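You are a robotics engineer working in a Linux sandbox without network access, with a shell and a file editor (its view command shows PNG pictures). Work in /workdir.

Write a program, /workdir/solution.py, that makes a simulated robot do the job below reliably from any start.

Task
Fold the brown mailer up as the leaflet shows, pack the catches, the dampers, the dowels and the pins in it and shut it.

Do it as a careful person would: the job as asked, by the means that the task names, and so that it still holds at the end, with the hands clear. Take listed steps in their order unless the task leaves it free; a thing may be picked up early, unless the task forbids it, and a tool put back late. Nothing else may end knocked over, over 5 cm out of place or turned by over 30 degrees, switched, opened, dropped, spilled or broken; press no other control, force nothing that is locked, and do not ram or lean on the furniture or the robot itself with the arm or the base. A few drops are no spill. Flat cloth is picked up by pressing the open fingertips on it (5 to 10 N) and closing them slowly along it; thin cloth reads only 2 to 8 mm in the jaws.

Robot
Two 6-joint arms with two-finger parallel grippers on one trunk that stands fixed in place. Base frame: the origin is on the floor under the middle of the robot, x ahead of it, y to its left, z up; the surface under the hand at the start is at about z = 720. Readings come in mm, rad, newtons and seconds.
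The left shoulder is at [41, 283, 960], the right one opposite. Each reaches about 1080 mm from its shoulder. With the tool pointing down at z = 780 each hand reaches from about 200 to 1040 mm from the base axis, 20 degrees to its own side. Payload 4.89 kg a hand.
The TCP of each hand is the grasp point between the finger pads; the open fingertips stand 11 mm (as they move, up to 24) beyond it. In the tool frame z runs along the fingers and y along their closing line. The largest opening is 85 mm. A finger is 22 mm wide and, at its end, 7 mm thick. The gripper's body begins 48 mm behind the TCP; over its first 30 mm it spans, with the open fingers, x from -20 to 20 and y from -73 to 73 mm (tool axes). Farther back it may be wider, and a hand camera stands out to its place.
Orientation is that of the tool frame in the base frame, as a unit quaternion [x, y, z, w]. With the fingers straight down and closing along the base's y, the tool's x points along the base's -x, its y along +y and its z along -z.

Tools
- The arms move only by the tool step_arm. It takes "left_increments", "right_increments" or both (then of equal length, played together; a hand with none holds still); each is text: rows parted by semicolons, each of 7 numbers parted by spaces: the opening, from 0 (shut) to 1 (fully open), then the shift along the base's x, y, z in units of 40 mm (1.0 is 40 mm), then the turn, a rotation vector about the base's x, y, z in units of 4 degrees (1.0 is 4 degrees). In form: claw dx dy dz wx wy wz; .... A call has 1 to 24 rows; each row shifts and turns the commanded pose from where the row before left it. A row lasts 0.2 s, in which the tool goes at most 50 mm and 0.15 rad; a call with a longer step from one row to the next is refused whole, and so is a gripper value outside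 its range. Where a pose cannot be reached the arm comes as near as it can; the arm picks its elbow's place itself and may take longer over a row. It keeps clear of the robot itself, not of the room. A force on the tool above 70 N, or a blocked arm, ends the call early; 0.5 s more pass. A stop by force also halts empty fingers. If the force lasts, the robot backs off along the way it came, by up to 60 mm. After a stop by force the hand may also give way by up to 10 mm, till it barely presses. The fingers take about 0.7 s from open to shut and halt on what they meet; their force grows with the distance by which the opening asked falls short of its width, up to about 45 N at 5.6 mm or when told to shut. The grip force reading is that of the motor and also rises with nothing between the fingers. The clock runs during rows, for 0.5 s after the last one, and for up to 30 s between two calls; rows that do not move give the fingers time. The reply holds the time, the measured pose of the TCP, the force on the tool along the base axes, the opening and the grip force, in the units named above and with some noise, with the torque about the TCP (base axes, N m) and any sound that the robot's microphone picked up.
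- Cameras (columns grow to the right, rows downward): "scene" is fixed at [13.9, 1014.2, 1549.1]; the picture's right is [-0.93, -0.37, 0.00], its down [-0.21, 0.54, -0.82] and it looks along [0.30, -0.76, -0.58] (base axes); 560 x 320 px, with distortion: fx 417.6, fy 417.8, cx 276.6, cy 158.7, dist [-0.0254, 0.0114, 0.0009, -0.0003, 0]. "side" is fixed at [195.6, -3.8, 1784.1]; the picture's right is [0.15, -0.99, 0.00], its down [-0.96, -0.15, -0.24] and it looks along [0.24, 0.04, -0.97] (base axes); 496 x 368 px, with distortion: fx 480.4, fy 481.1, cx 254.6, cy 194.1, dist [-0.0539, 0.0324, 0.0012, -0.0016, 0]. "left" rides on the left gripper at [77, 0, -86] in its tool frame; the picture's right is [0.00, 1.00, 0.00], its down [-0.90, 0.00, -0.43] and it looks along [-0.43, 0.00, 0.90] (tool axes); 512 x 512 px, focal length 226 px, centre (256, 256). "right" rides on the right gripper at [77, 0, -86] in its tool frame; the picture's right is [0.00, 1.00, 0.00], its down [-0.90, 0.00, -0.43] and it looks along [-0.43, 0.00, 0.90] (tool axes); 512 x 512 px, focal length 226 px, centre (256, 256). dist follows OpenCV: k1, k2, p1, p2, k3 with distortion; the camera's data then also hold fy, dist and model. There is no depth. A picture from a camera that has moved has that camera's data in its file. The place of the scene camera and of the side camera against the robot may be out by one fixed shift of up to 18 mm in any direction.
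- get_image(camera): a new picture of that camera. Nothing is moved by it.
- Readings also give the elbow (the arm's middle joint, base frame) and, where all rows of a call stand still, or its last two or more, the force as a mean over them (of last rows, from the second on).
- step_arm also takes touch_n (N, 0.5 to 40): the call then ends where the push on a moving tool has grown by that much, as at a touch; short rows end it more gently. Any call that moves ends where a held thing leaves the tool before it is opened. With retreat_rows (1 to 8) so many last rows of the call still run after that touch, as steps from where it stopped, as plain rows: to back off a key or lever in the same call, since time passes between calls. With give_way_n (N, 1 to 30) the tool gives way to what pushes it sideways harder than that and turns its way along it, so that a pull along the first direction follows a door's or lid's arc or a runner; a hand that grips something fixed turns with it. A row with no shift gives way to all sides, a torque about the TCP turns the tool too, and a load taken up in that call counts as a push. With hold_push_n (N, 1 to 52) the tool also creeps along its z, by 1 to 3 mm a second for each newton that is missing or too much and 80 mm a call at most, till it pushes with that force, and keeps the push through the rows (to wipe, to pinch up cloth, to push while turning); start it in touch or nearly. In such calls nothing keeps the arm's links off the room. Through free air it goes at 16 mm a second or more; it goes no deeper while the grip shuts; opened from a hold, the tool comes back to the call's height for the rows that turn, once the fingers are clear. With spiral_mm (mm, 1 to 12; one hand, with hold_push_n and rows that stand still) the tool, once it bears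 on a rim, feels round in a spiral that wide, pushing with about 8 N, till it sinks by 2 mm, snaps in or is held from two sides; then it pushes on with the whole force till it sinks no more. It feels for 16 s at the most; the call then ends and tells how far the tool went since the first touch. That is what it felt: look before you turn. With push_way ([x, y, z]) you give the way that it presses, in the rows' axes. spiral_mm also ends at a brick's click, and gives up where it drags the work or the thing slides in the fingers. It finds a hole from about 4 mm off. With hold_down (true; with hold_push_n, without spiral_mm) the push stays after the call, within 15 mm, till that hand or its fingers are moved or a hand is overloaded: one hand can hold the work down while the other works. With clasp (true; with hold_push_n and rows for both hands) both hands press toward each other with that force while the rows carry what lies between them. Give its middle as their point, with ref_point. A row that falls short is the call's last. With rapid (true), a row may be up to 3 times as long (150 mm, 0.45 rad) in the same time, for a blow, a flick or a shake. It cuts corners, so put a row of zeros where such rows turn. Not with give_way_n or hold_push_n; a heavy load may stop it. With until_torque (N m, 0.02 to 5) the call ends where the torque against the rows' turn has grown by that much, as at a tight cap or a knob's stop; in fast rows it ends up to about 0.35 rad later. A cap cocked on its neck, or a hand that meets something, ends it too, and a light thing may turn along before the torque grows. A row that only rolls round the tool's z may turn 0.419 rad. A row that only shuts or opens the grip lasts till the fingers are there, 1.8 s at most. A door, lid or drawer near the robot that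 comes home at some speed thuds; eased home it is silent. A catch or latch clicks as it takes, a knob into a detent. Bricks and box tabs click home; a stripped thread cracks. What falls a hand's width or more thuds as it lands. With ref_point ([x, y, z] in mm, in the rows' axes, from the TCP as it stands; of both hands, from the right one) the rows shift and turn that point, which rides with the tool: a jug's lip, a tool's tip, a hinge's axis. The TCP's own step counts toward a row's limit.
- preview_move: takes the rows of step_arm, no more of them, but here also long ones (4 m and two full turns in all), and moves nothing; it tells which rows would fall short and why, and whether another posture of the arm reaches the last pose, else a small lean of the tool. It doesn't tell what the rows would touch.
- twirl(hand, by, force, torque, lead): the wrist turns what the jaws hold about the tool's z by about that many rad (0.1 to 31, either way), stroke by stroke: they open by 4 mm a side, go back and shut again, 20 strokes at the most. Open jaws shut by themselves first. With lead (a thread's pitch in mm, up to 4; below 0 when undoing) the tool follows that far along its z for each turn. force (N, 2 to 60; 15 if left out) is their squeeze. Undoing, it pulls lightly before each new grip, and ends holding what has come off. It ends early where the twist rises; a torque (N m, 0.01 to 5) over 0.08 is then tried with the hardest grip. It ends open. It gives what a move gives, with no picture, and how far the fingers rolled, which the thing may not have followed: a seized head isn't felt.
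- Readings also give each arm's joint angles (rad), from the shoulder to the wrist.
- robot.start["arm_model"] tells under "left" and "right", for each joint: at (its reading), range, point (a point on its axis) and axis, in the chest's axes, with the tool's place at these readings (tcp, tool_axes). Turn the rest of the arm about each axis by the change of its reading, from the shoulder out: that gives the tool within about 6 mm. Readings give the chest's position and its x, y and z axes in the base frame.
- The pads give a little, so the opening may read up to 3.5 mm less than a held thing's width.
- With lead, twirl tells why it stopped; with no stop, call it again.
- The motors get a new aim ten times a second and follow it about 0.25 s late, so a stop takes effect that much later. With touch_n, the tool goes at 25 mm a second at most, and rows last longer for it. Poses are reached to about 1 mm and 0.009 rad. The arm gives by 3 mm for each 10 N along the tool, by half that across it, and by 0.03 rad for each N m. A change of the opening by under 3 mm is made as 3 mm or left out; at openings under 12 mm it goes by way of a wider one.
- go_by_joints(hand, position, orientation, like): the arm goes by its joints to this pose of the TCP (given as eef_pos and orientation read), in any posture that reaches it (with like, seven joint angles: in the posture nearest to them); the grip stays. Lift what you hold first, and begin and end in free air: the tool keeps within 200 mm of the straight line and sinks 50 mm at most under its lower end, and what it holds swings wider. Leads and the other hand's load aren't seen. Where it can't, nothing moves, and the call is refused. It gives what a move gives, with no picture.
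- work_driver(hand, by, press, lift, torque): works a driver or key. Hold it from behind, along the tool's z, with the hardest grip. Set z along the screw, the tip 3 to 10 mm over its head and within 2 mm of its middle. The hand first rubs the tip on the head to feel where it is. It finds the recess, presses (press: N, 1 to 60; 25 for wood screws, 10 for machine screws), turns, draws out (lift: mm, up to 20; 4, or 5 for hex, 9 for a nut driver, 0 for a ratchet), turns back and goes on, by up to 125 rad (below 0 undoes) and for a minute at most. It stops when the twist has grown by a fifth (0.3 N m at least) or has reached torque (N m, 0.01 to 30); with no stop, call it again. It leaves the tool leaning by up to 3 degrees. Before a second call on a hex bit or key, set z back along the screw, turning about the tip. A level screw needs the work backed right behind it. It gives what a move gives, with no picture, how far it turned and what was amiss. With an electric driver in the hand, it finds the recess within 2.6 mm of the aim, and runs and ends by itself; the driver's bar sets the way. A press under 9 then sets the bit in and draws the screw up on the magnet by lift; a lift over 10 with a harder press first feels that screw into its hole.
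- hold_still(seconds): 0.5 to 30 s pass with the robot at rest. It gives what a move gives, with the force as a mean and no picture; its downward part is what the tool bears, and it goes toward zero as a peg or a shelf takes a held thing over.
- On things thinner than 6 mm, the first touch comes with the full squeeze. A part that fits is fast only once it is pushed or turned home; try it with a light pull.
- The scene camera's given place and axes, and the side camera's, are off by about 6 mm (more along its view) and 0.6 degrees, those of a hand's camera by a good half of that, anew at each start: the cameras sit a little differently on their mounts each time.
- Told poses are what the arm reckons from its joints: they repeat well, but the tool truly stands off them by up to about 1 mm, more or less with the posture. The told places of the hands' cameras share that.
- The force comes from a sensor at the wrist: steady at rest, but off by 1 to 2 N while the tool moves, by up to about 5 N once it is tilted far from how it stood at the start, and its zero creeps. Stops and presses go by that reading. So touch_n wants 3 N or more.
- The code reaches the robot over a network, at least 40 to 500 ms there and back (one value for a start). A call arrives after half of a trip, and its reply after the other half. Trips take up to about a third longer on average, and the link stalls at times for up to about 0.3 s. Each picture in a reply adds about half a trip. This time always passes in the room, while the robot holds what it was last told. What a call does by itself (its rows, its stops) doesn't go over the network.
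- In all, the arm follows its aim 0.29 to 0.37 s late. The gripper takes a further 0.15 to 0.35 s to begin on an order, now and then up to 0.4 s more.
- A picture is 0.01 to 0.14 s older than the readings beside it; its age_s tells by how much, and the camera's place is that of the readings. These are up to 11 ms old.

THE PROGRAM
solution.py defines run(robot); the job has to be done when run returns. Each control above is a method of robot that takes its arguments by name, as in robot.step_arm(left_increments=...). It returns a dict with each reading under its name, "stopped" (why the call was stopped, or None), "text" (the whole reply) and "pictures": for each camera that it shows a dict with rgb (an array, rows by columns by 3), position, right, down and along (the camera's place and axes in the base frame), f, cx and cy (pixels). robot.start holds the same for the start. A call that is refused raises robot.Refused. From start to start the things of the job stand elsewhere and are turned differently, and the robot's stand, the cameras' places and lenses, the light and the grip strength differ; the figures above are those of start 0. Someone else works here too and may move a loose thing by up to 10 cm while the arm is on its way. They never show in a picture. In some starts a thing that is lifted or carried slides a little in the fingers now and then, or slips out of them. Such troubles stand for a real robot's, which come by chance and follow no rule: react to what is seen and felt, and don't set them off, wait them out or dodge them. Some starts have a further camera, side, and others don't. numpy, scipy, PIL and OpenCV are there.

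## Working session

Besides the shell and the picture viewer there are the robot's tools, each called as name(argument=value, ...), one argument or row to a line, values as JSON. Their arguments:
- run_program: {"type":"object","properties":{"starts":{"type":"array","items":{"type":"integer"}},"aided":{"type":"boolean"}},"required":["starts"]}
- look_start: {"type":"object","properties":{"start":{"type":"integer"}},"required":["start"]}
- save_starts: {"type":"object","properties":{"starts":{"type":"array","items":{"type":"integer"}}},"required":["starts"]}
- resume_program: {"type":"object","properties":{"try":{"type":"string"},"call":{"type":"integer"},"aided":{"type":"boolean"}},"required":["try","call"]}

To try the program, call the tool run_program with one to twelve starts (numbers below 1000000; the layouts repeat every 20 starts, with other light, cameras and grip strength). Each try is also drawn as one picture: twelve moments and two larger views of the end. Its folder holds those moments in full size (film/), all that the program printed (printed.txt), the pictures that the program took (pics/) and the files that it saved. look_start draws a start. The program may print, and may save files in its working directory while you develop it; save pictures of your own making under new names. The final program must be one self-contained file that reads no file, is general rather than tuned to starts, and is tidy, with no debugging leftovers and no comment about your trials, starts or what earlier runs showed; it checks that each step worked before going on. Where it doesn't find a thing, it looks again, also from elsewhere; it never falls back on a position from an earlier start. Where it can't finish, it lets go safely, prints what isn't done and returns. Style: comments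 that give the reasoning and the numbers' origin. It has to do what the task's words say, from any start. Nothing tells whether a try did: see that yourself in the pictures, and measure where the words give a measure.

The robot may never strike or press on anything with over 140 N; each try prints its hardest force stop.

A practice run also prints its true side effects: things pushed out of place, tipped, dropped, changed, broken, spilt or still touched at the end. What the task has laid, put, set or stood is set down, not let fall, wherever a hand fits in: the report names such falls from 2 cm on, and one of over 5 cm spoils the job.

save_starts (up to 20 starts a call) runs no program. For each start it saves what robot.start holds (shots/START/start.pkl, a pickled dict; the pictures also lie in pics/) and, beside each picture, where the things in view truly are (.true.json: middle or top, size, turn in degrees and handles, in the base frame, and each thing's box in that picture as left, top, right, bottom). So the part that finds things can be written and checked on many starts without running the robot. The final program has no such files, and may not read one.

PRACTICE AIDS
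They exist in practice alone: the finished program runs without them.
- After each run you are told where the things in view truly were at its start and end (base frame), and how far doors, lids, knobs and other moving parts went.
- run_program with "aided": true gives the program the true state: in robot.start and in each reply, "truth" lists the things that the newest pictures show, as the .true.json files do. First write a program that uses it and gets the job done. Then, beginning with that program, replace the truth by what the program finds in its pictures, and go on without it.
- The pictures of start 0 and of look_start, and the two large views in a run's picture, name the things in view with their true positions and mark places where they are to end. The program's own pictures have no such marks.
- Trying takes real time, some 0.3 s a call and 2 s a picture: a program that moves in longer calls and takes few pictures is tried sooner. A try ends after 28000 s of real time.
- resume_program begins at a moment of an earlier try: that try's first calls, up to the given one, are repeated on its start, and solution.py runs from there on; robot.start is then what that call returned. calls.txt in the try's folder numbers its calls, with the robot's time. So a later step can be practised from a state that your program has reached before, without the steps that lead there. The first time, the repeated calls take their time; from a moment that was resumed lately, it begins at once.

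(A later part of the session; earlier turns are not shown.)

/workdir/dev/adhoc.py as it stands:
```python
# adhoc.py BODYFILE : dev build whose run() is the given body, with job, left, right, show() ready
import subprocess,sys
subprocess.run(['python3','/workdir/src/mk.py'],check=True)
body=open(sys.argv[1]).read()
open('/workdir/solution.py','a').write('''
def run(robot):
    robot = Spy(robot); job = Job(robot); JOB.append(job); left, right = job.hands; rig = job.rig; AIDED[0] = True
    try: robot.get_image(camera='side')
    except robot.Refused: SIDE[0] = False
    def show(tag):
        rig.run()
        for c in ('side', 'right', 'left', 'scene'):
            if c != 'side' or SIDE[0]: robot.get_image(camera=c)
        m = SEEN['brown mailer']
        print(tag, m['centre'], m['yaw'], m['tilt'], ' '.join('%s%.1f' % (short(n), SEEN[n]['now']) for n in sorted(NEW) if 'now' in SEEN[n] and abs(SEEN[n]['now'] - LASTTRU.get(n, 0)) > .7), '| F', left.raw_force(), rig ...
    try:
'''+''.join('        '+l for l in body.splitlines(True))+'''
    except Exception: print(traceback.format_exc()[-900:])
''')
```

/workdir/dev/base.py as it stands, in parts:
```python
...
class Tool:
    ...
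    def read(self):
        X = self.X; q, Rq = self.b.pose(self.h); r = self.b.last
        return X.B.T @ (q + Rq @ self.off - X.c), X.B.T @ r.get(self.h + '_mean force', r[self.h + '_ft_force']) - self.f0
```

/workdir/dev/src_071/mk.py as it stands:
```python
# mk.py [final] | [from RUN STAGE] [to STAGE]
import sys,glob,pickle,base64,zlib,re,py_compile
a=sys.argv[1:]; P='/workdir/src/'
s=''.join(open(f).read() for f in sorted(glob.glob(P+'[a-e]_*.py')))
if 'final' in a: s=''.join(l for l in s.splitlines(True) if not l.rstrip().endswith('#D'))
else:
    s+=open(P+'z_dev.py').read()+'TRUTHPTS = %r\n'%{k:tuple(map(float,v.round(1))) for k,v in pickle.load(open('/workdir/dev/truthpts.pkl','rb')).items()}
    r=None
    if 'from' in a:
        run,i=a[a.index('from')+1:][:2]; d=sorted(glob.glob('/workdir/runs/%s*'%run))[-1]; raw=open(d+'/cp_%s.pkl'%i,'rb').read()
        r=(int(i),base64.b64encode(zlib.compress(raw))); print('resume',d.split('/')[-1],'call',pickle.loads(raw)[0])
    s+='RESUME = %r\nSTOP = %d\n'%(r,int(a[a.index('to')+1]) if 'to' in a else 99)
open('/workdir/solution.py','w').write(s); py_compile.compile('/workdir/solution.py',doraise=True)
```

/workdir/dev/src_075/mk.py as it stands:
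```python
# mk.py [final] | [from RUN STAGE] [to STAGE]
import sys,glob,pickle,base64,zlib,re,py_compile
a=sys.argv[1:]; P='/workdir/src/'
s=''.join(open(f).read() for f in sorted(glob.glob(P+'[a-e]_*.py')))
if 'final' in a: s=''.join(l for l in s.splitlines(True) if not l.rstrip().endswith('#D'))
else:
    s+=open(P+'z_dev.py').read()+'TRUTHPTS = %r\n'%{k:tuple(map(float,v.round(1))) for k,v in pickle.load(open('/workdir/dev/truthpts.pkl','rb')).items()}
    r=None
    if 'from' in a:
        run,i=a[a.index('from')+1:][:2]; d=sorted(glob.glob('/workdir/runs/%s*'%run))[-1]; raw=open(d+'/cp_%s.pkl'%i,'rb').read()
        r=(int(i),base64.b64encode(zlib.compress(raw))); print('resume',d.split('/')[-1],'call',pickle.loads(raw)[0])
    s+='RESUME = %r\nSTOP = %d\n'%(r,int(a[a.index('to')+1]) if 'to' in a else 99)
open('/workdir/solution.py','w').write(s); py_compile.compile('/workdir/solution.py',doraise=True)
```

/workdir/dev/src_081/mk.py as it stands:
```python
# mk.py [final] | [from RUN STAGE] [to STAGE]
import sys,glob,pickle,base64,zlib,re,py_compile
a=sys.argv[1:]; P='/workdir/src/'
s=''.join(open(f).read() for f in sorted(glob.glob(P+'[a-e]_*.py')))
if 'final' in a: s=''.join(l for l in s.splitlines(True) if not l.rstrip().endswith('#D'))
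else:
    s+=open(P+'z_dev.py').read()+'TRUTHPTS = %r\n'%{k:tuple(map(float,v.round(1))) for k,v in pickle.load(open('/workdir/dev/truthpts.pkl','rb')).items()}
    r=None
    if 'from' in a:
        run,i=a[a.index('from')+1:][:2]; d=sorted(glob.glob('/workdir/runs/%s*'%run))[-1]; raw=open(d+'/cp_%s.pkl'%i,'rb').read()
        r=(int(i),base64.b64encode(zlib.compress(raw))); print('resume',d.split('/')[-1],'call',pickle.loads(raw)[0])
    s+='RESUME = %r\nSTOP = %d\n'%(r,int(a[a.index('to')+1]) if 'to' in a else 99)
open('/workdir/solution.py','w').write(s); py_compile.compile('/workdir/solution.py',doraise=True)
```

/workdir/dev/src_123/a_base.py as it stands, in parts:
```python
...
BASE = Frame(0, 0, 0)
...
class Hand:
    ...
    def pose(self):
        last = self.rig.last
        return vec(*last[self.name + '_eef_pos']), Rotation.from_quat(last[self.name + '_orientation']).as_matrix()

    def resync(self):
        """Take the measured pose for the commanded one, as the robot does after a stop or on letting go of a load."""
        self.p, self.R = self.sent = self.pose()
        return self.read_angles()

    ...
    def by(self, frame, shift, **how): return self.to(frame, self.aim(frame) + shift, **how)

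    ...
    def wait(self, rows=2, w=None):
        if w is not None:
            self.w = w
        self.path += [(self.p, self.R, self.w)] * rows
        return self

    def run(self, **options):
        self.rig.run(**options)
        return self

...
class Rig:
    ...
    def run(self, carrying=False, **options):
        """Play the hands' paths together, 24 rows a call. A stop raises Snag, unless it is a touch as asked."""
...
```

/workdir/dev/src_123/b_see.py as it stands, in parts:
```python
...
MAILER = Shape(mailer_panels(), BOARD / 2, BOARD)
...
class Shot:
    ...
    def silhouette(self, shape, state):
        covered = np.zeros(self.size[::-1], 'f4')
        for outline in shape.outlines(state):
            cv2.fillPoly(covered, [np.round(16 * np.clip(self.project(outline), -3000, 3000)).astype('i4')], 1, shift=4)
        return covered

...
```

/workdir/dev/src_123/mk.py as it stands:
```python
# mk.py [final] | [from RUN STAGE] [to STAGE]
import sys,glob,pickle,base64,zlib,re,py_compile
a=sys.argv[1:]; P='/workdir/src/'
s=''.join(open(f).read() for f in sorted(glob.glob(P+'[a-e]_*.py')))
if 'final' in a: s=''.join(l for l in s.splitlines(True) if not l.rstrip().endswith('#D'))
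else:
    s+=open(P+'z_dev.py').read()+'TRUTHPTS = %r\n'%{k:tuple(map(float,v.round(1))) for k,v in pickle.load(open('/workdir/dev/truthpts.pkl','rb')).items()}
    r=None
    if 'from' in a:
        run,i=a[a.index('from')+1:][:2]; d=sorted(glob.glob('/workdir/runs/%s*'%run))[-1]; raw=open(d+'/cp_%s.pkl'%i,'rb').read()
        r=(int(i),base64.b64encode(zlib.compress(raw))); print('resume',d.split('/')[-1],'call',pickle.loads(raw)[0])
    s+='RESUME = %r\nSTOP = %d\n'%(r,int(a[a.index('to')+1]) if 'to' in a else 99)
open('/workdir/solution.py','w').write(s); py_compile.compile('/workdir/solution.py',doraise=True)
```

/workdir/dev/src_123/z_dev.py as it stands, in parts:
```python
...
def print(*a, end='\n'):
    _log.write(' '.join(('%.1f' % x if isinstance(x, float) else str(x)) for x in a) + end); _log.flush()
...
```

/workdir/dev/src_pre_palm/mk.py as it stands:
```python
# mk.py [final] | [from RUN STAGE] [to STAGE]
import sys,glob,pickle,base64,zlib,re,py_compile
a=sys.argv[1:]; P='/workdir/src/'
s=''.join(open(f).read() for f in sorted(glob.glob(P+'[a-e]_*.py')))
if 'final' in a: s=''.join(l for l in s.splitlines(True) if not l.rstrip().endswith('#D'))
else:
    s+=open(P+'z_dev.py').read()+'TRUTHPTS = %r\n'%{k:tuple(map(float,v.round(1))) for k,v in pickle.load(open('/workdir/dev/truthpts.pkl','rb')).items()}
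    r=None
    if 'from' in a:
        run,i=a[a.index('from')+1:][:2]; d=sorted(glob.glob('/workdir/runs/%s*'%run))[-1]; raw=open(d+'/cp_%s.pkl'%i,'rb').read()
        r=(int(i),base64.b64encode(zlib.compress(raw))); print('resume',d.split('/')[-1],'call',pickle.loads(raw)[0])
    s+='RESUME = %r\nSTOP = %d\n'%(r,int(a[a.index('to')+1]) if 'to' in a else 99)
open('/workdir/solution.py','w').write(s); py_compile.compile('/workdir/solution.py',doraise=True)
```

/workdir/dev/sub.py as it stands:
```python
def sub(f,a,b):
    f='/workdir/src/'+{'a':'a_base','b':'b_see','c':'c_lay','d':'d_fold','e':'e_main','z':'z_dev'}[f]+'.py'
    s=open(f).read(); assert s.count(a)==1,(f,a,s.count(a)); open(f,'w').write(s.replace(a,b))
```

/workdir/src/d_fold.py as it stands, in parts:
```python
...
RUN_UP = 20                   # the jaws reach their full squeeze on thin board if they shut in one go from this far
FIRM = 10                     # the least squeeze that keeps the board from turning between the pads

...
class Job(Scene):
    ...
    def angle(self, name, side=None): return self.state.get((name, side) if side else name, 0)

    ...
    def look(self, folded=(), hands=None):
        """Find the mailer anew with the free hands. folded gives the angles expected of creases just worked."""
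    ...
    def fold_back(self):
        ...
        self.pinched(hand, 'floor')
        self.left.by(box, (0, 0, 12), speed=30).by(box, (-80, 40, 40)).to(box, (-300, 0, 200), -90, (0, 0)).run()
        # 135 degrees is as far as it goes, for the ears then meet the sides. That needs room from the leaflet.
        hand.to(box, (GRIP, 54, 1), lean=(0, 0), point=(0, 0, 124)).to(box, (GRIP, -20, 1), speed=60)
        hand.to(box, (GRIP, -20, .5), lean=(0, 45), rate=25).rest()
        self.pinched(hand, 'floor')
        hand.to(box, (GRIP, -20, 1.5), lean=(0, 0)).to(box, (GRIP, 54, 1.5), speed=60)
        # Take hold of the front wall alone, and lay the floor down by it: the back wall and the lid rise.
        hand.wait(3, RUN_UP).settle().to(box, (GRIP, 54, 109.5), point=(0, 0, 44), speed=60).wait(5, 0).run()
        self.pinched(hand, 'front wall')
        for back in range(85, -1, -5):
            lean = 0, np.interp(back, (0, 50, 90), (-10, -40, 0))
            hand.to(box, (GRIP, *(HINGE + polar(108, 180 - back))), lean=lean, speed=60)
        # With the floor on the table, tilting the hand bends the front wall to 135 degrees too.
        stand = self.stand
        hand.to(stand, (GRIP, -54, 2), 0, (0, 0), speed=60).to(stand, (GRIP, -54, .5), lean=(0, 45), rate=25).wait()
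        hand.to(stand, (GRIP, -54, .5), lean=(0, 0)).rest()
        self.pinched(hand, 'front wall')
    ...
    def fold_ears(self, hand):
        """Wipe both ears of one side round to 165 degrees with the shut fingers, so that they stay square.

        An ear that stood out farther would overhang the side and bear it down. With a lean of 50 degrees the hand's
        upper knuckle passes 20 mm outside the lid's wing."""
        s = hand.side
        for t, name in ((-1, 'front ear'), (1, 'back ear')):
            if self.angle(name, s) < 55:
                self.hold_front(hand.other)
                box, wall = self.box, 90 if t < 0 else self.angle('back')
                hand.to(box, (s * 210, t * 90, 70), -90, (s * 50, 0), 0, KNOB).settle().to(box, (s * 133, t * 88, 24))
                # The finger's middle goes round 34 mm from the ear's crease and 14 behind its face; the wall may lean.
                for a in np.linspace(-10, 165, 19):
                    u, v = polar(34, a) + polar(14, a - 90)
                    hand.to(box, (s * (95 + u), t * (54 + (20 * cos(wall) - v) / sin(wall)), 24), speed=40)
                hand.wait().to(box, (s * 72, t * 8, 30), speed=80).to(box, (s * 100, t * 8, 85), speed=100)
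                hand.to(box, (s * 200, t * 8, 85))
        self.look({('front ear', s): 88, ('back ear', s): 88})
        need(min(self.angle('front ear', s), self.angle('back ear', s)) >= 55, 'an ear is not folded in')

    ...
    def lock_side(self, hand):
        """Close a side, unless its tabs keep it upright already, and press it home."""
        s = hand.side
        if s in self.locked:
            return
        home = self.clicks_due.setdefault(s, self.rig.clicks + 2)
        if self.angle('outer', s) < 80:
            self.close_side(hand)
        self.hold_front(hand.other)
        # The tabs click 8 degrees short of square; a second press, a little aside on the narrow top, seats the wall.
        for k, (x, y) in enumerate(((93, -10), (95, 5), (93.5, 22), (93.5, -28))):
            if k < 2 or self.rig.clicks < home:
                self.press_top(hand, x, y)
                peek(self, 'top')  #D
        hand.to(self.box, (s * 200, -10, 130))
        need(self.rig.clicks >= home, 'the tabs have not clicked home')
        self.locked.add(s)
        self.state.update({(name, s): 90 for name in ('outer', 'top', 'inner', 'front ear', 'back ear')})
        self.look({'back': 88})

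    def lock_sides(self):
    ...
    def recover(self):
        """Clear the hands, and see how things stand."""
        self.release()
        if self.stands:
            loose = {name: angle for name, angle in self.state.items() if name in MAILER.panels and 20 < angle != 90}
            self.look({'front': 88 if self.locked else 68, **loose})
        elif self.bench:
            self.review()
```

```bash
cd /workdir && cat $(ls -d runs/* | tail -1)/log.txt | cut -c1-200
```

```text
risen [521.0, -3.0, 776.0] -86.0 83 BW82.4 L0.9 | F [ 0.6 -0.1  0.2] [ 0.  -0.4 -0.5] 0.0 20.0
[528.0, -2.0, 722.0] [518.4 -25.3 872.7]
shut [523.0, -3.0, 776.0] -89.0 85 BW84.2 FW4.4 | F [ 0.6 -0.1  0.2] [ 0.4 -0.4 -0.4] 0.0 2.8
[527.0, -3.0, 723.0] [518.5 -25.2 872.8]
down [522.0, -3.0, 775.0] -88.0 83 BW82.6 FW1.6 | F [ 0.6 -0.1  0.1] [-0.2 -0.2  2.4] 0.0 20.0
[529.0, -3.0, 722.0] [518.5 -25.2 845.2]
wait 0 [525.0, -5.0, 776.0] -89.0 83 FW6.3 | F [ 0.6 -0.1  0.1] [ 0.6 -0.  -0.3] 0.0 2.8
[531.0, -5.0, 723.0] [518.3 -25.4 872.9]
down [526.0, -6.0, 775.0] -88.0 80 BW79.7 FW1.2 | F [ 0.6 -0.1  0.1] [ 0.6 -0.1  0.4] 0.0 20.0
[535.0, -5.0, 722.0] [518.5 -25.5 844.6]
wait 2 [525.0, -8.0, 776.0] -89.0 83 BW82.0 FW6.7 | F [ 0.6 -0.1  0.1] [ 0.3 -0.2  0.1] 0.0 2.8
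[532.0, -7.0, 722.0] [518.4 -25.  872.9]
down [527.0, -8.0, 775.0] -88.0 80 BW79.3 FW1.3 | F [ 0.6 -0.1  0.1] [ 0.3 -0.2  0.2] 0.0 20.0
[536.0, -7.0, 722.0] [518.2 -24.9 844.9]
wait 0 [525.0, -9.0, 776.0] -88.0 82 BW81.7 FW7.0 | F [ 0.5 -0.1  0.1] [ 0.8 -0.   1. ] 0.0 2.8
[532.0, -9.0, 722.0] [518.  -25.2 872.8]
down [527.0, -9.0, 775.0] -88.0 80 BW79.6 FW1.3 | F [ 0.5 -0.1  0. ] [ 0.2 -0.4 -0.1] 0.0 20.0
[536.0, -9.0, 722.0] [518.6 -24.7 844.8]
wait 2 [525.0, -11.0, 776.0] -88.0 83 BW82.1 FW6.7 | F [ 0.5 -0.1  0. ] [0.4 0.  0.3] 0.0 2.8
[532.0, -11.0, 722.0] [518.1 -25.  873. ]
```

```bash
cd /workdir && cat > /tmp/body.py <<'EOF'
right.resync(); right.w = 20
right.by(BASE, (0, 0, 28), speed=60).wait(5, 0)
show('wait 0'); print(SEEN['brown mailer back wall']['pivot'], right.pose()[0])
EOF
python3 dev/adhoc.py /tmp/body.py
```

```text
(no output)
```

resume_program(
  try="124_start174",
  call=89,
  aided=true,
)

```text
start 174: the program ran to its end; ended at 228 s after 6 calls; force stops 0; side effects: wr box front is still touched; picture: runs/130_start174/film.png
truly, at the start (base frame, mm): brown mailer middle [490.0, 51.0, 721.0], turned 32.0 degrees; catches middle [653.0, 255.0, 729.0], turned -97.0 degrees; brown mailer inside top [488.0, 55.0, 723.0], turned 32.0 degrees; dampers middle [553.0, 400.0, 729.0], turned 102.0 degrees; dowels middle [391.0, -332.0, 729.0], turned -75.0 degrees; pins middle [543.0, -248.0, 729.0], turned -6.0 degrees; brown mailer right lid wing middle [496.0, 245.0, 721.0], turned to 0.0 degrees (shut 90.0, open 0.0); mailer leaflet middle [844.0, -23.0, 853.0], turned -90.0 degrees; brown mailer right back ear middle [549.0, 182.0, 721.0], turned to 0.0 degrees (shut 90.0, open 0.0); brown mailer right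 inner wall middle [649.0, 150.0, 721.0], turned to 0.0 degrees (shut 90.0, open 0.0); brown mailer right wall top middle [624.0, 134.0, 721.0], turned to 0.0 degrees (shut 90.0, open 0.0); brown mailer right outer wall middle [597.0, 117.0, 721.0], turned to -0.0 degrees (shut 90.0, open 0.0); brown mailer front wall middle [533.0, -18.0, 721.0], turned to 0.0 degrees (shut 90.0, open 0.0); brown mailer left front ear middle [432.0, -79.0, 721.0], turned to -0.0 degrees (shut 90.0, open 0.0); brown mailer tuck flap middle [365.0, 253.0, 721.0], turned to -0.0 degrees (shut 90.0, open 0.0); brown mailer lid middle [405.0, 188.0, 721.0], turned to -0.0 degrees (shut 90.0, open 0.0)
truly, at the end (base frame, mm): brown mailer middle [523.0, -3.0, 776.0], turned -89.0 degrees; catches middle [659.0, 287.0, 729.0], turned -90.0 degrees; brown mailer inside top [525.0, -3.0, 773.0], turned -89.0 degrees; dampers middle [553.0, 400.0, 729.0], turned 102.0 degrees; dowels middle [459.0, -413.0, 729.0], turned -90.0 degrees; pins middle [579.0, -333.0, 729.0], turned -90.0 degrees; brown mailer front wall middle [518.0, -3.0, 857.0], turned to 4.4 degrees (shut 90.0, open 0.0); brown mailer right front ear middle [521.0, -121.0, 856.0], turned to -0.0 degrees (shut 90.0, open 0.0); brown mailer left front ear middle [515.0, 116.0, 856.0], turned to 0.0 degrees (shut 90.0, open 0.0); brown mailer right outer wall middle [526.0, -129.0, 776.0], turned to -0.2 degrees (shut 90.0, open 0.0); brown mailer back wall middle [555.0, -2.0, 722.0], turned to 84.2 degrees (shut 90.0, open 0.0); brown mailer right wall top middle [526.0, -159.0, 776.0], turned to 0.1 degrees (shut 90.0, open 0.0); brown mailer left outer wall middle [520.0, 123.0, 776.0], turned to -0.1 degrees (shut 90.0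, open 0.0); brown mailer right back ear middle [556.0, -120.0, 722.0], turned to 0.0 degrees (shut 90.0, open 0.0); brown mailer right inner wall middle [527.0, -190.0, 776.0], turned to -0.0 degrees (shut 90.0, open 0.0); brown mailer lid middle [635.0, 0.0, 721.0], turned to 1.1 degrees (shut 90.0, open 0.0)
truly, parts that move: brown mailer right lid wing turns from 90 (shut) to 0 (open) degrees: 0 at the start, 0 to 0.1 on the way, 0.1 at the end; brown mailer right back ear turns from 90 (shut) to 0 (open) degrees: 0 at the start, -0.2 to 0 on the way, 0 at the end; brown mailer right inner wall turns from 90 (shut) to 0 (open) degrees: 0 at the start, 0 to 0 on the way, -0 at the end; brown mailer right wall top turns from 90 (shut) to 0 (open) degrees: 0 at the start, 0 to 0.1 on the way, 0.1 at the end; brown mailer right outer wall turns from 90 (shut) to 0 (open) degrees: -0 at the start, -0.2 to -0 on the way, -0.2 at the end; brown mailer front wall turns from 90 (shut) to 0 (open) degrees: 0 at the start, -0.8 to 4.4 on the way, 4.4 at the end; brown mailer left front ear turns from 90 (shut) to 0 (open) degrees: -0 at the start, -0 to -0 on the way, 0 at the end; brown mailer tuck flap turns from 90 (shut) to 0 (open) degrees: -0 at the start, -0 to 0.1 on the way, 0.1 at the end
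```

```bash
cd /workdir && cat $(ls -d runs/* | tail -1)/log.txt | cut -c1-200
```

```text
wait 0 [523.0, -3.0, 776.0] -89.0 85 BW84.2 FW4.4 L1.1 | F [ 0.6 -0.1  0.2] [ 0.7 -0.8 -0.4] 0.0 2.8
[527.0, -3.0, 723.0] [518.6 -24.7 872.9]
```

```bash
cd /workdir; for f in runs/07[0-9]_*/log.txt runs/12[0-2]_*/log.txt runs/06[5-9]_*/log.txt; do awk -v f=$f '/^== 3/,/^== 5/{ if ($2=="look") print f, $0}' $f; done 2>/dev/null | cut -c1-190 | head -60
```

```text
runs/071_start61/log.txt #55 look [484.5  -3.2 -90.2] ag 0.97 [-0.9 -3.2 -0.1] Lfe90 Lbe90 | LBE84 LFE89
runs/071_start61/log.txt #60 look [490.   -5.  -89.6] ag 0.97 [ 1.  -1.   0.4] Fr67 
runs/071_start61/log.txt #68 look [489.   -4.3 -89.1] ag 0.90 [ 1.6 -1.1  0.5] Ba54 Rfe90 Rbe90 | BW55 RBE85 RFE86
runs/071_start63/log.txt #106 look [469.2  -1.4 -90. ] ag 0.96 [-0.5 -0.5 -0.3] Lfe90 Lbe90 | LBE87 LFE87
runs/071_start63/log.txt #111 look [472.5  -2.9 -89.5] ag 0.96 [0.9 0.5 0.5] Fr67 
runs/071_start63/log.txt #119 look [472.4  -0.8 -88.6] ag 0.97 [ 0.9 -0.6  0.1] Rfe90 Rbe90 | RBE84 RFE87
runs/071_start64/log.txt #104 look [486.1  -3.8 -90.5] ag 0.92 [-1.1 -1.7 -0.4] Lfe90 Lbe90 | LBE86 LFE87
runs/071_start64/log.txt #109 look [490.   -5.1 -90. ] ag 0.96 [ 0.1 -0.  -0. ] Fr67 
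runs/071_start64/log.txt #118 look [489.9  -3.2 -89.6] ag 0.98 [-0.2 -1.1 -0.3] Rfe90 Rbe90 | RBE84 RFE86
runs/071_start65/log.txt #102 look [533.8  -3.1 -90.3] ag 0.94 [ 0.4 -1.9 -0.1] Lfe90 Lbe90 | LBE86 LFE88
runs/071_start65/log.txt #107 look [537.8  -4.5 -90.1] ag 0.96 [ 1.5 -1.2 -0.1] Fr67 
runs/071_start65/log.txt #115 look [536.6  -3.5 -89.7] ag 0.99 [ 1.6 -1.3  0.1] Rfe90 Rbe90 | RBE86 RFE86
runs/071_start66/log.txt #81 look [472.   -0.9 -90.1] ag 0.98 [-0.1  1.2 -0.4] Lfe85 Lbe90 | LBE88 LFE86
runs/071_start66/log.txt #86 look [474.   -1.7 -89.5] ag 0.98 [ 0.7  0.  -0.5] Fr66 
runs/071_start66/log.txt #94 look [472.2  -0.5 -89.2] ag 0.98 [ 0.6 -1.8  0.1] Rfe90 Rbe90 | RBE81 RFE85
runs/071_start69/log.txt #88 look [468.9  -3.7 -90.3] ag 0.88 [-2.  -1.8 -0.8] Lfe90 Lbe90 | LBE87 LFE89
runs/071_start69/log.txt #93 look [473.2  -5.3 -89.7] ag 0.93 [ 0.3 -0.8 -0.7] Fr67 
runs/071_start69/log.txt #101 look [472.   -5.2 -89.9] ag 0.95 [ 0.  -2.  -0.1] Rfe90 Rbe90 | BW55 RBE88 RFE88
runs/077_start119/log.txt #111 look [469.3  -0.4 -90.8] ag 0.95 [-1.3 -0.6 -0.3] Lfe90 Lbe90 | LBE86 LFE85
runs/077_start119/log.txt #116 look [471.9  -2.3 -90.2] ag 0.92 [ 0.3 -1.1 -0.2] Fr66 
runs/077_start119/log.txt #124 look [470.8  -1.9 -89.6] ag 0.94 [ 0.7 -2.1  0.2] Rfe90 Rbe90 | RBE85 RFE87
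runs/122_start141/log.txt #56 look [483.1  -2.1 -90.2] ag 0.97 [-1.  -2.8 -0.3] Lfe90 Lbe90 | LBE85 LFE88
runs/122_start141/log.txt #61 look [487.9  -5.  -89.5] ag 0.95 [ 2.  -1.1  0.5] Fr68 
runs/122_start141/log.txt #69 look [486.2  -5.2 -89.3] ag 0.93 [ 2.5 -1.8  0. ] Rfe85 Rbe90 | RBE85 RFE86
runs/122_start150/log.txt #124 look [485.4  -4.1 -90.4] ag 0.96 [-0.9 -1.7 -0.3] Lfe90 Lbe90 | LBE86 LFE88
runs/122_start150/log.txt #129 look [489.6  -5.4 -90.2] ag 0.98 [ 0.4 -0.4 -0.2] Fr67 
runs/122_start150/log.txt #137 look [489.3  -4.7 -90.3] ag 0.99 [ 0.1 -0.7  0.1] Rfe90 Rbe90 | RBE85 RFE86
runs/122_start3/log.txt #91 look [469.7  -1.  -90.1] ag 0.96 [-1.1 -0.  -0.4] Lfe90 Lbe90 | LBE87 LFE87
runs/122_start3/log.txt #96 look [473.   -3.6 -89.7] ag 0.98 [ 1.6 -0.1 -0.7] Fr66 
runs/122_start3/log.txt #104 look [473.   -2.4 -89.8] ag 0.98 [1.3 0.  0.1] Rfe90 Rbe90 | RBE87 RFE87
```

```bash
cd /workdir && cat src/b_see.py | sed -n 1,330p
```

```text
# ---------------------------------------------------------------- what the things look like

class Shape:
    """Flat panels joined by hinges. A state is a dict: x, y, yaw and the fold angle of any panel, in degrees."""

    def __init__(self, panels, height, thickness):
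        # panels: name -> (parent, a point of the hinge, the way from the hinge into the panel, anticlockwise outline)
        self.panels, self.height, self.thickness = panels, height, thickness
        rim, face = [], []
        for i, (_, _, _, outline) in enumerate(panels.values()):
            outline = np.array(outline, float)
            for a, b in zip(outline, np.roll(outline, -1, 0)):
                length = np.linalg.norm(b - a)
                n = int(length // 6)
                rim += [(i, *(a + (b - a) * (k + .5) / n), *(b - a) / length) for k in range(n)]
            low, high = outline.min(0), outline.max(0)
            face += [(i, x, y) for x in np.arange(low[0] + 6, high[0], 18) for y in np.arange(low[1] + 6, high[1], 18)
                     if cv2.pointPolygonTest(outline.astype('f4'), (x, y), True) > 2]
        rim, face = np.array(rim), np.array(face)
        self.rim_panel, self.face_panel = rim[:, 0].astype(int), face[:, 0].astype(int)
        self.rim, self.along, self.face = flat(rim[:, 1:3]), flat(rim[:, 3:]), flat(face[:, 1:])

    def frames(self, state):
        """For each panel the rotation and shift from the flat blank into the base frame."""
        found = {None: (turn_z(state['yaw']), vec(state['x'], state['y'], TABLE + self.height))}
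        for name, (parent, hinge, (u, v), _) in self.panels.items():
            R, t = found[parent]
            angle = state.get(name, 0)
            if angle:
                K = np.array([(0, 0, -u), (0, 0, -v), (u, v, 0)])
                turned = R @ (np.eye(3) + sin(angle) * K + (1 - cos(angle)) * K @ K)
                R, t = turned, t + (R - turned)[:, :2] @ hinge
            found[name] = R, t
        return [np.array(part) for part in zip(*(found[name] for name in self.panels))]

    def place(self, state, panel, points):
        R, t = self.frames(state)
        return np.einsum('nij,nj->ni', R[panel], points) + t[panel]

    def outlines(self, state):
        return [flat(outline) @ R.T + t for R, t, (_, _, _, outline) in zip(*self.frames(state), self.panels.values())]


def flat(points): return np.pad(np.asarray(points, float), ((0, 0), (0, 1)))
def rectangle(x0, x1, y0, y1): return [(x0, y0), (x1, y0), (x1, y1), (x0, y1)]


def mirror(outline, sx, sy=1):
    return [(sx * x, sy * y) for x, y in outline][::sx * sy]


def mailer_panels():
    """The blank, measured in close pictures. Its origin is the middle of the floor, y runs toward the lid."""
    flap = [(82.5, 213.6), (82.5, 242), (79.6, 252), (72.5, 259.8), (61.5, 263.7)]
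    notch = [(-10.5 * cos(a), -109.3 + 10.5 * sin(a)) for a in range(0, 181, 30)]
    panels = {'floor': (None, (0, 0), (0, 0), rectangle(-98, 98, -54, 54)),
              'front': ('floor', (0, -54), (0, -1), notch + [(95, -109.3), (95, -54), (-95, -54), (-95, -109.3)]),
              'back': ('floor', (0, 54), (0, 1), rectangle(-95, 95, 54, 109)),
              'lid': ('back', (0, 109), (0, 1), rectangle(-87, 87, 109, 213.6)),
              'flap': ('lid', (0, 213.6), (0, 1), flap + mirror(flap, -1))}
    ear = [(95, 57), (144.5, 57), (144.5, 92), (119.7, 105.9), (95, 107.6)]
    wing = [(87, 111.5), (100.8, 116.2), (112.9, 126.4), (125.5, 143.6), (132.9, 157.3), (132.9, 192.5), (87, 208.1)]
    inner = [(213, 19), (215.4, 21), (215.4, 36), (213, 38), (213, 48.8), (160, 51.8)]
    for s in (-1, 1):
        for name, parent, hinge, outline in (
                ('front ear', 'front', 95, mirror(ear, 1, -1)),
                ('back ear', 'back', 95, ear),
                ('outer', 'floor', 98, rectangle(98, 153.3, -55.5, 55.5)),
                ('top', ('outer', s), 153.3, rectangle(153.3, 160, -52, 52)),
                ('inner', ('top', s), 160, mirror(inner, 1, -1) + inner),
                ('wing', 'lid', 87, wing)):
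            panels[name, s] = parent, (s * hinge, 0), (s, 0), mirror(outline, s)
    return panels


MAILER = Shape(mailer_panels(), BOARD / 2, BOARD)
# Colours as (log red/green, log green/blue) after the grey table is made neutral.
BROWN = vec(.22, .31)


# ---------------------------------------------------------------- pictures

class Shot:
    """A picture of a hand's camera, with the robot's own parts masked out."""

    def __init__(self, hand, picture):
        self.hand, self.position = hand, vec(*picture['position'])
        self.axes = np.array([picture['right'], picture['down'], picture['along']], float)
        self.f, self.centre = picture['f'], vec(picture['cx'], picture['cy']) - .5
        rgb = cv2.GaussianBlur(picture['rgb'].astype('f4'), (0, 0), .6) + 2
        self.size = rgb.shape[1::-1]
        self.seen = ~self.robot_mask()
        if hand.grey is None:
            # This stretch is table wherever the robot stands. The blank covers a third of it at most, and is redder.
            pixels, seen = self.sample(rgb, self.project(flat(lattice(480, 760, -450, 450, 8)) + (0, 0, TABLE)))
            pixels = pixels[seen]
            warmth = pixels[:, 0] / pixels[:, 2]
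            hand.grey = np.median(pixels[warmth < 1.25 * np.percentile(warmth, 20)], 0)
        r, g, b = cv2.split(np.log(rgb / hand.grey))
        self.colour, self.light = np.dstack([r - g, g - b]), np.minimum(np.minimum(r, g), b)
        self.card = self.tinted(BROWN)
        self.rgb = picture['rgb']  #D

    def robot_mask(self):
        """The pixels that may show this hand's fingers, or the other hand and its forearm."""
        u, v = np.meshgrid(np.arange(1.5, self.size[0], 4), np.arange(1.5, self.size[1], 4))
        rays = np.dstack([(u - self.centre[0]) / self.f, (v - self.centre[1]) / self.f, np.ones_like(u)]) @ self.axes
        rays /= np.linalg.norm(rays, axis=2, keepdims=True)
        mask = np.zeros(u.shape, bool)
        hand, other = self.hand, self.hand.other
        p, R = other.pose()
        forearm = (0, 0, -310), (hand.rig.last[other.name + '_elbow'] - p) @ R, 110
        parts = balls(hand_rods(hand.width)[0], *hand.pose()) + balls(sum(hand_rods(other.width), [forearm]), p, R)
        for middle, radius in parts:
            d = middle - self.position
            mask |= rays @ d > math.sqrt(max(d @ d - radius ** 2, 1))
        return cv2.resize(mask.astype('u1'), self.size, interpolation=cv2.INTER_NEAREST) > 0

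    def tinted(self, colour):
        """0 for grey, 1 for this colour, and 0 again for other hues or a far stronger tint."""
        strength = self.colour @ colour / (colour @ colour)
        astray = np.abs(self.colour @ (-colour[1], colour[0])) / (colour @ colour)
        return (np.clip(strength, 0, 1) * np.clip(4 - 5 * astray, 0, 1) * np.clip(5 - 2 * strength, 0, 1)).astype('f4')

    def hued(self, colour, mailer):
        """1 where the hue is clearly this colour's; that of the board is 62 degrees at most.

        In the mailer the light is dim and brown, and a printed stripe keeps only a quarter of its tint."""
        inside = self.silhouette(MAILER, mailer)
        a, b = cv2.split(cv2.GaussianBlur(self.colour, (0, 0), .8) - inside[..., None] * BROWN / 2)
        hue, tint = np.degrees(np.arctan2(b, a)), np.hypot(a, b)
        astray = np.abs(wrap(hue - math.degrees(math.atan2(colour[1], colour[0]))))
        vivid = (tint > (.5 - .3 * inside) * np.linalg.norm(colour)) & (tint + self.light > -1.2)      # not deep shadow
        return cv2.GaussianBlur((vivid & (astray < np.minimum(30, np.abs(hue - 62)))).astype('f4'), (0, 0), 1)

    def project(self, points):
        mount = self.hand.mount
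        d = ((points - self.position) @ self.axes.T - mount[:3]) @ cv2.Rodrigues(np.radians(mount[3:]))[0]
        return self.centre + self.f * d[..., :2] / np.maximum(d[..., 2:], 1)

    def silhouette(self, shape, state):
        covered = np.zeros(self.size[::-1], 'f4')
        for outline in shape.outlines(state):
            cv2.fillPoly(covered, [np.round(16 * np.clip(self.project(outline), -3000, 3000)).astype('i4')], 1, shift=4)
        return covered

    def sample(self, image, pixels):
        """The image at these pixels, and whether each of them is in free view."""
        rows = pixels.reshape(-1, pixels.shape[-2], 2).astype('f4')
        values = cv2.remap(image, rows, None, cv2.INTER_LINEAR)
        seen = cv2.remap(self.seen.astype('u1'), rows, None, cv2.INTER_NEAREST) > 0
        return values.reshape(pixels.shape[:-1] + image.shape[2:]), seen.reshape(pixels.shape[:-1])


def match_edges(shape, state, shot, image, span):
    """Follow the shape's silhouette and look, up to span pixels to either side, for where the image falls from 1 to 0.

    Gives for each silhouette point in view its index, its place on the panel, its normal in the picture,
    the edge's place along that normal and whether an edge is there at all."""
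    half, index = vec(0, 0, shape.thickness / 2), shape.rim_panel
    upper, lower, ahead = (shot.project(shape.place(state, index, shape.rim + d))
                           for d in (half, -half, half + shape.along))
    normal = (ahead - upper)[:, ::-1] * (1, -1)
    normal /= np.linalg.norm(normal, axis=1, keepdims=True) + 1e-9
    # Either face of the board may form the silhouette, and to either side when a panel is seen edge on.
    k = np.tile(np.arange(len(index)), 2)
    normal = np.vstack([normal, -normal])
    face = np.where(((upper - lower)[k] * normal).sum(1) >= 0, 1, -1)[:, None]
    start = np.where(face > 0, upper[k], lower[k])
    hidden, seen = shot.sample(shot.silhouette(shape, state), start[:, None] + vec(2, 4, -2)[:, None] * normal[:, None])
    keep = seen.all(1) & (hidden[:, :2].max(1) < .1)
    if not keep.any():
        return None
    k, normal, face, start = k[keep], normal[keep], face[keep], start[keep]
    offsets = np.arange(-span - 2.5, span + 2.6, .5)
    profile, seen = shot.sample(image, start[:, None] + offsets[:, None] * normal[:, None])
    windows = np.lib.stride_tricks.sliding_window_view
    fall = windows(profile, 11, 1) @ vec(1, 1, 1, 1, 1, 0, -1, -1, -1, -1, -1) / 5 * windows(seen, 11, 1).all(2)
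    best = np.argmax(fall - .25 * np.abs(offsets[5:-5]) / span, 1)
    around = windows(profile, 11, 1)[np.arange(len(k)), best]
    inside, outside = around[:, :2].mean(1), around[:, -2:].mean(1)
    # The area under the fall places it to a fraction of a pixel.
    share = np.clip((around - outside[:, None]) / np.maximum(inside - outside, .1)[:, None], 0, 1)
    edge = offsets[5:-5][best] + .5 * (share.sum(1) - 5.5)
    found = (fall[np.arange(len(k)), best] > .35) & (outside < .5)
    return k, shape.rim[k] + face * half, normal, (start * normal).sum(1) + edge, found


def fit(shape, state, slack, shots, images, spans=(12, 7, 4, 3), calibrate=0):
    """Move the shape till its silhouette lies on the pictures' edges; slack gives the spread expected of each entry.

    The cameras' errors on their mounts are found too if calibrate, the share of them still in doubt, is not 0.
    Returns the state and, for each panel, how many silhouette points are in view and how many lie on an edge."""
    names = list(slack)
    hands = list(dict.fromkeys(shot.hand for shot in shots)) if calibrate else []
    values = prior = np.concatenate([[state.get(n, 0) for n in names]] + [hand.mount for hand in hands])
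    # The mounts are off by about 4 mm and 0.4 degrees.
    spread = vec(*slack.values(), *np.tile(calibrate * vec(4, 4, 4, .4, .4, .4), len(hands)))

    def adopt(values):
        for hand, mount in zip(hands, values[len(names):].reshape(-1, 6)):
            hand.mount = mount
        return {**state, **dict(zip(names, values))}

    def misses(values):
        now = adopt(values)
        return np.concatenate([(shot.project(shape.place(now, shape.rim_panel[k], points)) * normal).sum(1) - edge
                               for shot, (k, points, normal, edge, _) in matches])

    for span in spans:
        matches = [(shot, match_edges(shape, adopt(values), shot, image, span)) for shot, image in zip(shots, images)]
        matches = [(shot, match) for shot, match in matches if match]
        if not matches:
            return state, {name: (0, 0) for name in shape.panels}
        found = np.concatenate([match[4] for _, match in matches])
        miss = misses(values)
        slopes = np.column_stack([(misses(values + step) - miss) / .02 for step in .02 * np.eye(len(values))])
        change = np.zeros(len(values))
        for _ in range(8):
            # Neighbouring points err together, so each counts as good to 1.5 px only. Stray ones fade out.
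            weight = found / (1 + ((miss + slopes @ change) / (span / 4)) ** 2) ** 2 / 1.5 ** 2
            change = -np.linalg.solve(slopes.T * weight @ slopes + np.diag(spread ** -2),
                                      slopes.T * weight @ miss + (values - prior) / spread ** 2)
        values = values + change
    on_edge = found & (np.abs(misses(values)) < 2)
    panel = np.concatenate([shape.rim_panel[match[0]] for _, match in matches])
    return adopt(values), {name: ((panel == i).sum(), on_edge[panel == i].sum()) for i, name in enumerate(shape.panels)}


def agreement(tally, names=None):
    """The share of the silhouette that the pictures bear out; a few points alone prove little."""
    seen, on_edge = np.sum([tally[name] for name in names or tally], 0)
    return float(on_edge / (seen + 2))


def search(points, worth, poses):
    """The pose (x, y, yaw) at which the points score best. worth(world points) gives each point's score."""
    best = -np.inf, None
    for yaw in poses[2]:
        shifts = np.stack(np.meshgrid(poses[0], poses[1], [TABLE]), -1).reshape(-1, 1, 3)
        score = worth(points @ turn_z(yaw).T + shifts).mean(1)
        k = score.argmax()
        best = max(best, (score[k], dict(x=shifts[k, 0, 0], y=shifts[k, 0, 1], yaw=yaw)), key=lambda b: b[0])
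    return best


def around(middle, span, step): return middle + np.arange(-span, span + step / 2, step)


def search_mailer(shots, state, span, turn):
    """Where the mailer, folded as in state, covers most brown: first coarsely, then finely."""
    points = MAILER.place({**state, 'x': 0, 'y': 0, 'yaw': 0}, MAILER.face_panel, MAILER.face) - (0, 0, TABLE)

    def worth(world):
        return merged(shots, [shot.card for shot in shots], world, .5)

    for span, step, turn, turn_step, every in ((span, 20, turn, 10, 2), (20, 4, 8, 2, 1)):
        poses = around(state['x'], span, step), around(state['y'], span, step), around(state['yaw'], turn, turn_step)
        state = {**state, **search(points[::every], worth, poses)[1]}
    return state


def scan_fold(shots, state, name, angles):
    """The angle of one crease at which the mailer's silhouette takes in most brown and least else."""
    gains = [(shot.card - .5) * shot.seen for shot in shots]

    def worth(angle):
        # Where the pictures can't tell, the expected angle stays: each degree from it costs a pixel.
        return sum((shot.silhouette(MAILER, {**state, name: angle}) * gain).sum()
                   for shot, gain in zip(shots, gains)) - .5 * abs(angle - state.get(name, 0))

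    return max(angles, key=worth)


def lid_angle(shots, state):
    """A lid that is nearly shut is lost in the tray's silhouette. At its true angle, two cameras agree on its print."""
    points = flat(lattice(-70, 70, 120, 200, 1)) - (0, 0, BOARD / 2)
    panel = np.full(len(points), list(MAILER.panels).index('lid'))

    def likeness(angle):
        world = MAILER.place({**state, 'lid': angle}, panel, points)
        return np.corrcoef([shot.sample(shot.light, shot.project(world))[0] for shot in shots])[0, 1]

    return max(np.arange(60.5, 96), key=likeness)


class Carton:
    """A coloured carton. Its top bears a white label, which leaves a coloured stripe along one long side."""
    HEIGHT, STRIPE = 18, .28

    def __init__(self, name, length, width, colour, slot):
        self.name, self.length, self.width, self.colour, self.slot = name, length, width, vec(*colour), slot
        x, y, border = length / 2, width / 2, width * (.5 - self.STRIPE)
        self.label = Shape({'label': (None, (0, 0), (0, 0), rectangle(-x, x, -y, border))}, self.HEIGHT, 0)
        row = np.linspace(4 - x, x - 4, 7)
        # 21 points on the label, 7 on the stripe, 13 beside the label and 7 on the table there.
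        across = 3 - y, -2, border - 3, (y + border) / 2, -4 - y
        self.probes = vec(*[(u, v, self.HEIGHT) for v in across for u in row],
                          *[(s * (x + 4), v, self.HEIGHT) for s in (-1, 1) for v in (4 - y, -2, border - 3)],
                          *[(u, -4 - y, 0) for u in row])
        # How it lies: its place, the length of the face that is up, its height, and the height on which it stands.
        self.state, self.span, self.height, self.base = None, length, self.HEIGHT, 0
        self.tries = 0            # at gripping it inside the mailer

    @property
    def frame(self): return Frame.of(self.state)

    @property
    def top(self): return self.base + self.height

    @property
    def grip(self):
        """The height for the fingertips: 10 mm down its sides, but in the mailer with the knuckles over the walls."""
        return max(self.top - 10, 13.5 if self.base else 0)

    def find(self, shots, grid):
        """Look for the carton among these places (x, y) of the table, by its label."""
        tints = [shot.tinted(self.colour) for shot in shots]
        tops = flat(grid) + (0, 0, TABLE + self.HEIGHT)
        strength = merged(shots, [cv2.GaussianBlur(np.maximum(2 * t - 1, 0), (0, 0), 3) for t in tints], tops[None])[0]
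        for _ in range(3):
            k = strength.argmax()
            if strength[k] > .05 and self.examine(shots, tints, tops[k]):
                return True
            strength[np.linalg.norm(tops - tops[k], axis=1) < 45] = 0
        return False

    def examine(self, shots, tints, top):
```

```bash
cd /workdir && cat dev/sub.py && sed -n 1,80p src/c_lay.py && grep -n "def stands" -A6 src/*.py
```

```text
def sub(f,a,b):
    f='/workdir/src/'+{'a':'a_base','b':'b_see','c':'c_lay','d':'d_fold','e':'e_main','z':'z_dev'}[f]+'.py'
    s=open(f).read(); assert s.count(a)==1,(f,a,s.count(a)); open(f,'w').write(s.replace(a,b))


# ---------------------------------------------------------------- the scene, and laying the blank ready

HULL = flat(cv2.convexHull(np.vstack(MAILER.outlines(dict(x=0, y=0, yaw=0)))[:, :2].astype('f4'))[:, 0])
HUB = vec(0, 45, 0)           # the middle of the smallest circle round the blank
WALL = 58                     # the height of the finished walls
PLACE = dict(x=8, y=8, yaw=4)  # how far the mailer is expected to have crept between two looks


def distances(places, outlines):
    """How far each place lies outside the nearest of these outlines."""
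    outlines = [outline[:, :2].astype('f4') for outline in outlines]
    return vec(*(min(-cv2.pointPolygonTest(outline, (x, y), True) for outline in outlines) for x, y in places))


class Scene:
    """What is known of the table, the mailer and the cartons."""

    def __init__(self, robot):
        self.rig = Rig(robot)
        self.left, self.right = self.hands = self.rig.hands
        self.cartons = make_cartons()
        self.state = self.table = self.bench = self.stand = self.holder = None
        self.failed = []          # the cages with which the blank's last slides have broken off

    @property
    def box(self): return Frame.of(self.state)

    @property
    def stands(self): return bool(self.state) and self.state.get('back', 0) > 50

    @staticmethod
    def rise(hand, speed=220):
        """Go straight up, over everything: the upright lid is 215 high, and the leaflet 265."""
        hand.point = vec(*END)
        return hand.by(BASE, (0, 0, max(0, 290 - hand.aim(BASE)[2])), speed=speed)

    def overlook(self, x, y, turn, lean=0, z=320):
        """Pictures from high above, with the cameras turned outward by this much."""
        for hand in self.hands:
            s = hand.side
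            self.rise(hand).to(BASE, (x, -s * y, z), 180 + s * turn, (0, -s * lean), 85, END, 220).wait()
        self.rig.run()
        return self.rig.shoot()

    def survey(self):
        """Find everything. The blank also serves to calibrate the cameras, seen with them turned three ways."""
        shots = []
        for x, y in ((0, 0), (-60, 90), (70, -40)):
            shots += self.overlook(450 + x, 220 + y, 0) + self.overlook(560 + x, 190 + y, -90, 20, 300)
            shots += self.overlook(640 + x, 220 + y, 90)
            state = search_mailer(shots[-6:], dict(x=540, y=0, yaw=0), 260, 180)
            self.state, tally = fit(MAILER, state, PLACE, shots, [s.card for s in shots], (12, 7, 4, 3, 3), calibrate=1)
            self.table = Table(shots)
            missing = [c.name for c in self.cartons if not c.find(shots, self.table.places(6))]
            missing += ['mailer'] * (agreement(tally) < .7) + ['leaflet'] * (not self.table.found)
            trace(self, 'survey', tally, shots); print(self.left.mount, self.right.mount, self.table.front, self.table.left, self.table.right, vec(*self.table.dbg[1].values()), missing)  #D
            if not missing:
                return self.choose_bench()
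        raise Snag('cannot find the ' + ', '.join(missing))

    def choose_bench(self):
        """The blank is folded between the arms, lid away from the robot, its front edge 25 mm onto the table.

        Low, leaning hands clear the chest from x = 275 on (the floor's middle at 384), and easily from 470 on."""
        nearest = max(self.table.front + 134, 384)

        def cost(place):
            x, y = place
            gap = self.table.gap(Frame(x, y, -90).out(HULL)).min()
            return 5 * max(0, 16 - gap) + .1 * abs(y) + .3 * abs(x - max(nearest, 470))

        x, y = min(lattice(nearest, nearest + 50, -80, 80, 5), key=cost)
        # With its walls up the mailer needs less room, and stands as near to the easy distance as the table allows.
        self.bench, self.stand = Frame(x, y, -90), Frame(max(self.table.front + 85, 470), 0, -90)
        print('bench', x, y, self.table.gap(self.bench.out(HULL)).min())  #D

    def review(self):
        """Find the flat blank and the cartons anew: any of them may have been moved."""
src/c_lay.py:31:    def stands(self): return bool(self.state) and self.state.get('back', 0) > 50
src/c_lay.py-32-
src/c_lay.py-33-    @staticmethod
src/c_lay.py-34-    def rise(hand, speed=220):
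src/c_lay.py-35-        """Go straight up, over everything: the upright lid is 215 high, and the leaflet 265."""
src/c_lay.py-36-        hand.point = vec(*END)
src/c_lay.py-37-        return hand.by(BASE, (0, 0, max(0, 290 - hand.aim(BASE)[2])), speed=speed)
```

```bash
cd /workdir && python3 - <<'EOF'
exec(open('/workdir/dev/sub.py').read())
sub('b','''def scan_fold(shots, state, name, angles):
    """The angle of one crease at which the mailer's silhouette takes in most brown and least else."""
    gains = [(shot.card - .5) * shot.seen for shot in shots]

    def worth(angle):
        # Where the pictures can't tell, the expected angle stays: each degree from it costs a pixel.
        return sum((shot.silhouette(MAILER, {**state, name: angle}) * gain).sum()
                   for shot, gain in zip(shots, gains)) - .5 * abs(angle - state.get(name, 0))

    return max(angles, key=worth)
''','''def brown_within(shots, state):
    """How many more brown pixels than others the mailer's silhouette takes in."""
    return sum((shot.silhouette(MAILER, state) * (2 * shot.card - 1) * shot.seen).sum() for shot in shots)


def scan_fold(shots, state, name, angles):
    """The angle of one crease that suits the pictures best. Each degree from the expected one costs a pixel."""
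    return max(angles, key=lambda a: brown_within(shots, {**state, name: a}) - abs(a - state.get(name, 0)))
''')
sub('c',"self.state.get('back', 0) > 50","self.state.get('back', 0) > 40")
sub('d','''point=(0, 0, 44), speed=60).wait(5, 0).run()
''','''point=(0, 0, 44), speed=60).wait()
        hand.wait(5, 0).run()
''')
sub('d','''FIRM = 10 ''','''SQUARE = 75                   # the least angle of a folded ear; one that was wiped all the way keeps 81 to 89
FIRM = 10 ''')
sub('d',"if self.angle(name, s) < 55:","if self.angle(name, s) < SQUARE:")
sub('d',"self.angle('back ear', s)) >= 55, 'an ear is not folded in')","self.angle('back ear', s)) >= SQUARE, 'an ear is not folded in')")
sub('d','''            self.look({'front': 88 if self.locked else 68, **loose})
''','''            shots = self.look({'front': 88 if self.locked else 68, **loose})
            for s in self.rolled - self.locked:
                # A side that the fingers have missed is still straight, and is begun anew.
                straight = {**self.state, ('top', s): 0, ('inner', s): 0}
                straight['outer', s] = scan_fold(shots, straight, ('outer', s), range(0, 61, 5))
                print('STRAIGHT?', straight['outer', s], brown_within(shots, straight), brown_within(shots, self.state))  #D
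                if brown_within(shots, straight) > brown_within(shots, self.state):
                    self.state = straight
                    self.rolled.remove(s)
''')
sub('d','''        self.look({'back': 88})
''','''        # The back wall has come upright, and its ear may have borne the other side down.
        self.look({'back': 88, ('outer', -s): self.angle('outer', -s)} if -s not in self.rolled else {'back': 88})
''')
EOF
grep -n "^GRIP\|^HOLD\|^RUN_UP\|^SQUARE\|^FIRM" src/d_fold.py; cat src/mk.py; ls runs/122_start3
```

```text
9:GRIP = 25                     # the x at which the front wall is taken: clear of its thumb notch
10:HOLD = 35                     # the same where the other hand works inside the mailer, and needs room
11:RUN_UP = 20                   # the jaws reach their full squeeze on thin board if they shut in one go from this far
12:SQUARE = 75                   # the least angle of a folded ear; one that was wiped all the way keeps 81 to 89
13:FIRM = 10                     # the least squeeze that keeps the board from turning between the pads
# mk.py [final] | [from RUN STAGE] [to STAGE]
import sys,glob,pickle,base64,zlib,re,py_compile
a=sys.argv[1:]; P='/workdir/src/'
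s=''.join(open(f).read() for f in sorted(glob.glob(P+'[a-e]_*.py')))
if 'final' in a: s=''.join(l for l in s.splitlines(True) if not l.rstrip().endswith('#D'))
else:
    s+=open(P+'z_dev.py').read()+'TRUTHPTS = %r\n'%{k:tuple(map(float,v.round(1))) for k,v in pickle.load(open('/workdir/dev/truthpts.pkl','rb')).items()}
    r=None
    if 'from' in a:
        run,i=a[a.index('from')+1:][:2]; d=sorted(glob.glob('/workdir/runs/%s*'%run))[-1]; raw=open(d+'/cp_%s.pkl'%i,'rb').read()
        r=(int(i),base64.b64encode(zlib.compress(raw))); print('resume',d.split('/')[-1],'call',pickle.loads(raw)[0])
    s+='RESUME = %r\nSTOP = %d\n'%(r,int(a[a.index('to')+1]) if 'to' in a else 99)
open('/workdir/solution.py','w').write(s); py_compile.compile('/workdir/solution.py',doraise=True)
calls.txt
cp_0.pkl
cp_1.pkl
cp_10.pkl
cp_11.pkl
cp_12.pkl
cp_13.pkl
cp_2.pkl
cp_3.pkl
cp_4.pkl
cp_5.pkl
cp_6.pkl
cp_7.pkl
cp_8.pkl
cp_9.pkl
film
film.png
fit_010.jpg
fit_010.pkl
fit_041.jpg
fit_041.pkl
fit_045.jpg
fit_045.pkl
fit_052.jpg
fit_052.pkl
fit_085.jpg
fit_085.pkl
fit_091.jpg
fit_091.pkl
fit_096.jpg
fit_096.pkl
fit_104.jpg
fit_104.pkl
fit_114.jpg
fit_114.pkl
fit_119.jpg
fit_119.pkl
fit_131.jpg
fit_131.pkl
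fit_141.jpg
fit_141.pkl
fit_177.jpg
fit_177.pkl
fit_182.jpg
fit_182.pkl
fit_213.jpg
fit_213.pkl
fit_218.jpg
fit_218.pkl
fit_222.jpg
fit_222.pkl
fit_235.jpg
fit_235.pkl
fit_245.jpg
fit_245.pkl
fit_258.jpg
fit_258.pkl
fit_272.jpg
fit_272.pkl
fit_289.jpg
fit_289.pkl
fit_295.jpg
fit_295.pkl
fit_307.jpg
fit_307.pkl
fit_325.jpg
fit_325.pkl
fit_353.jpg
fit_353.pkl
log.txt
pics
printed.txt
solution.py
```

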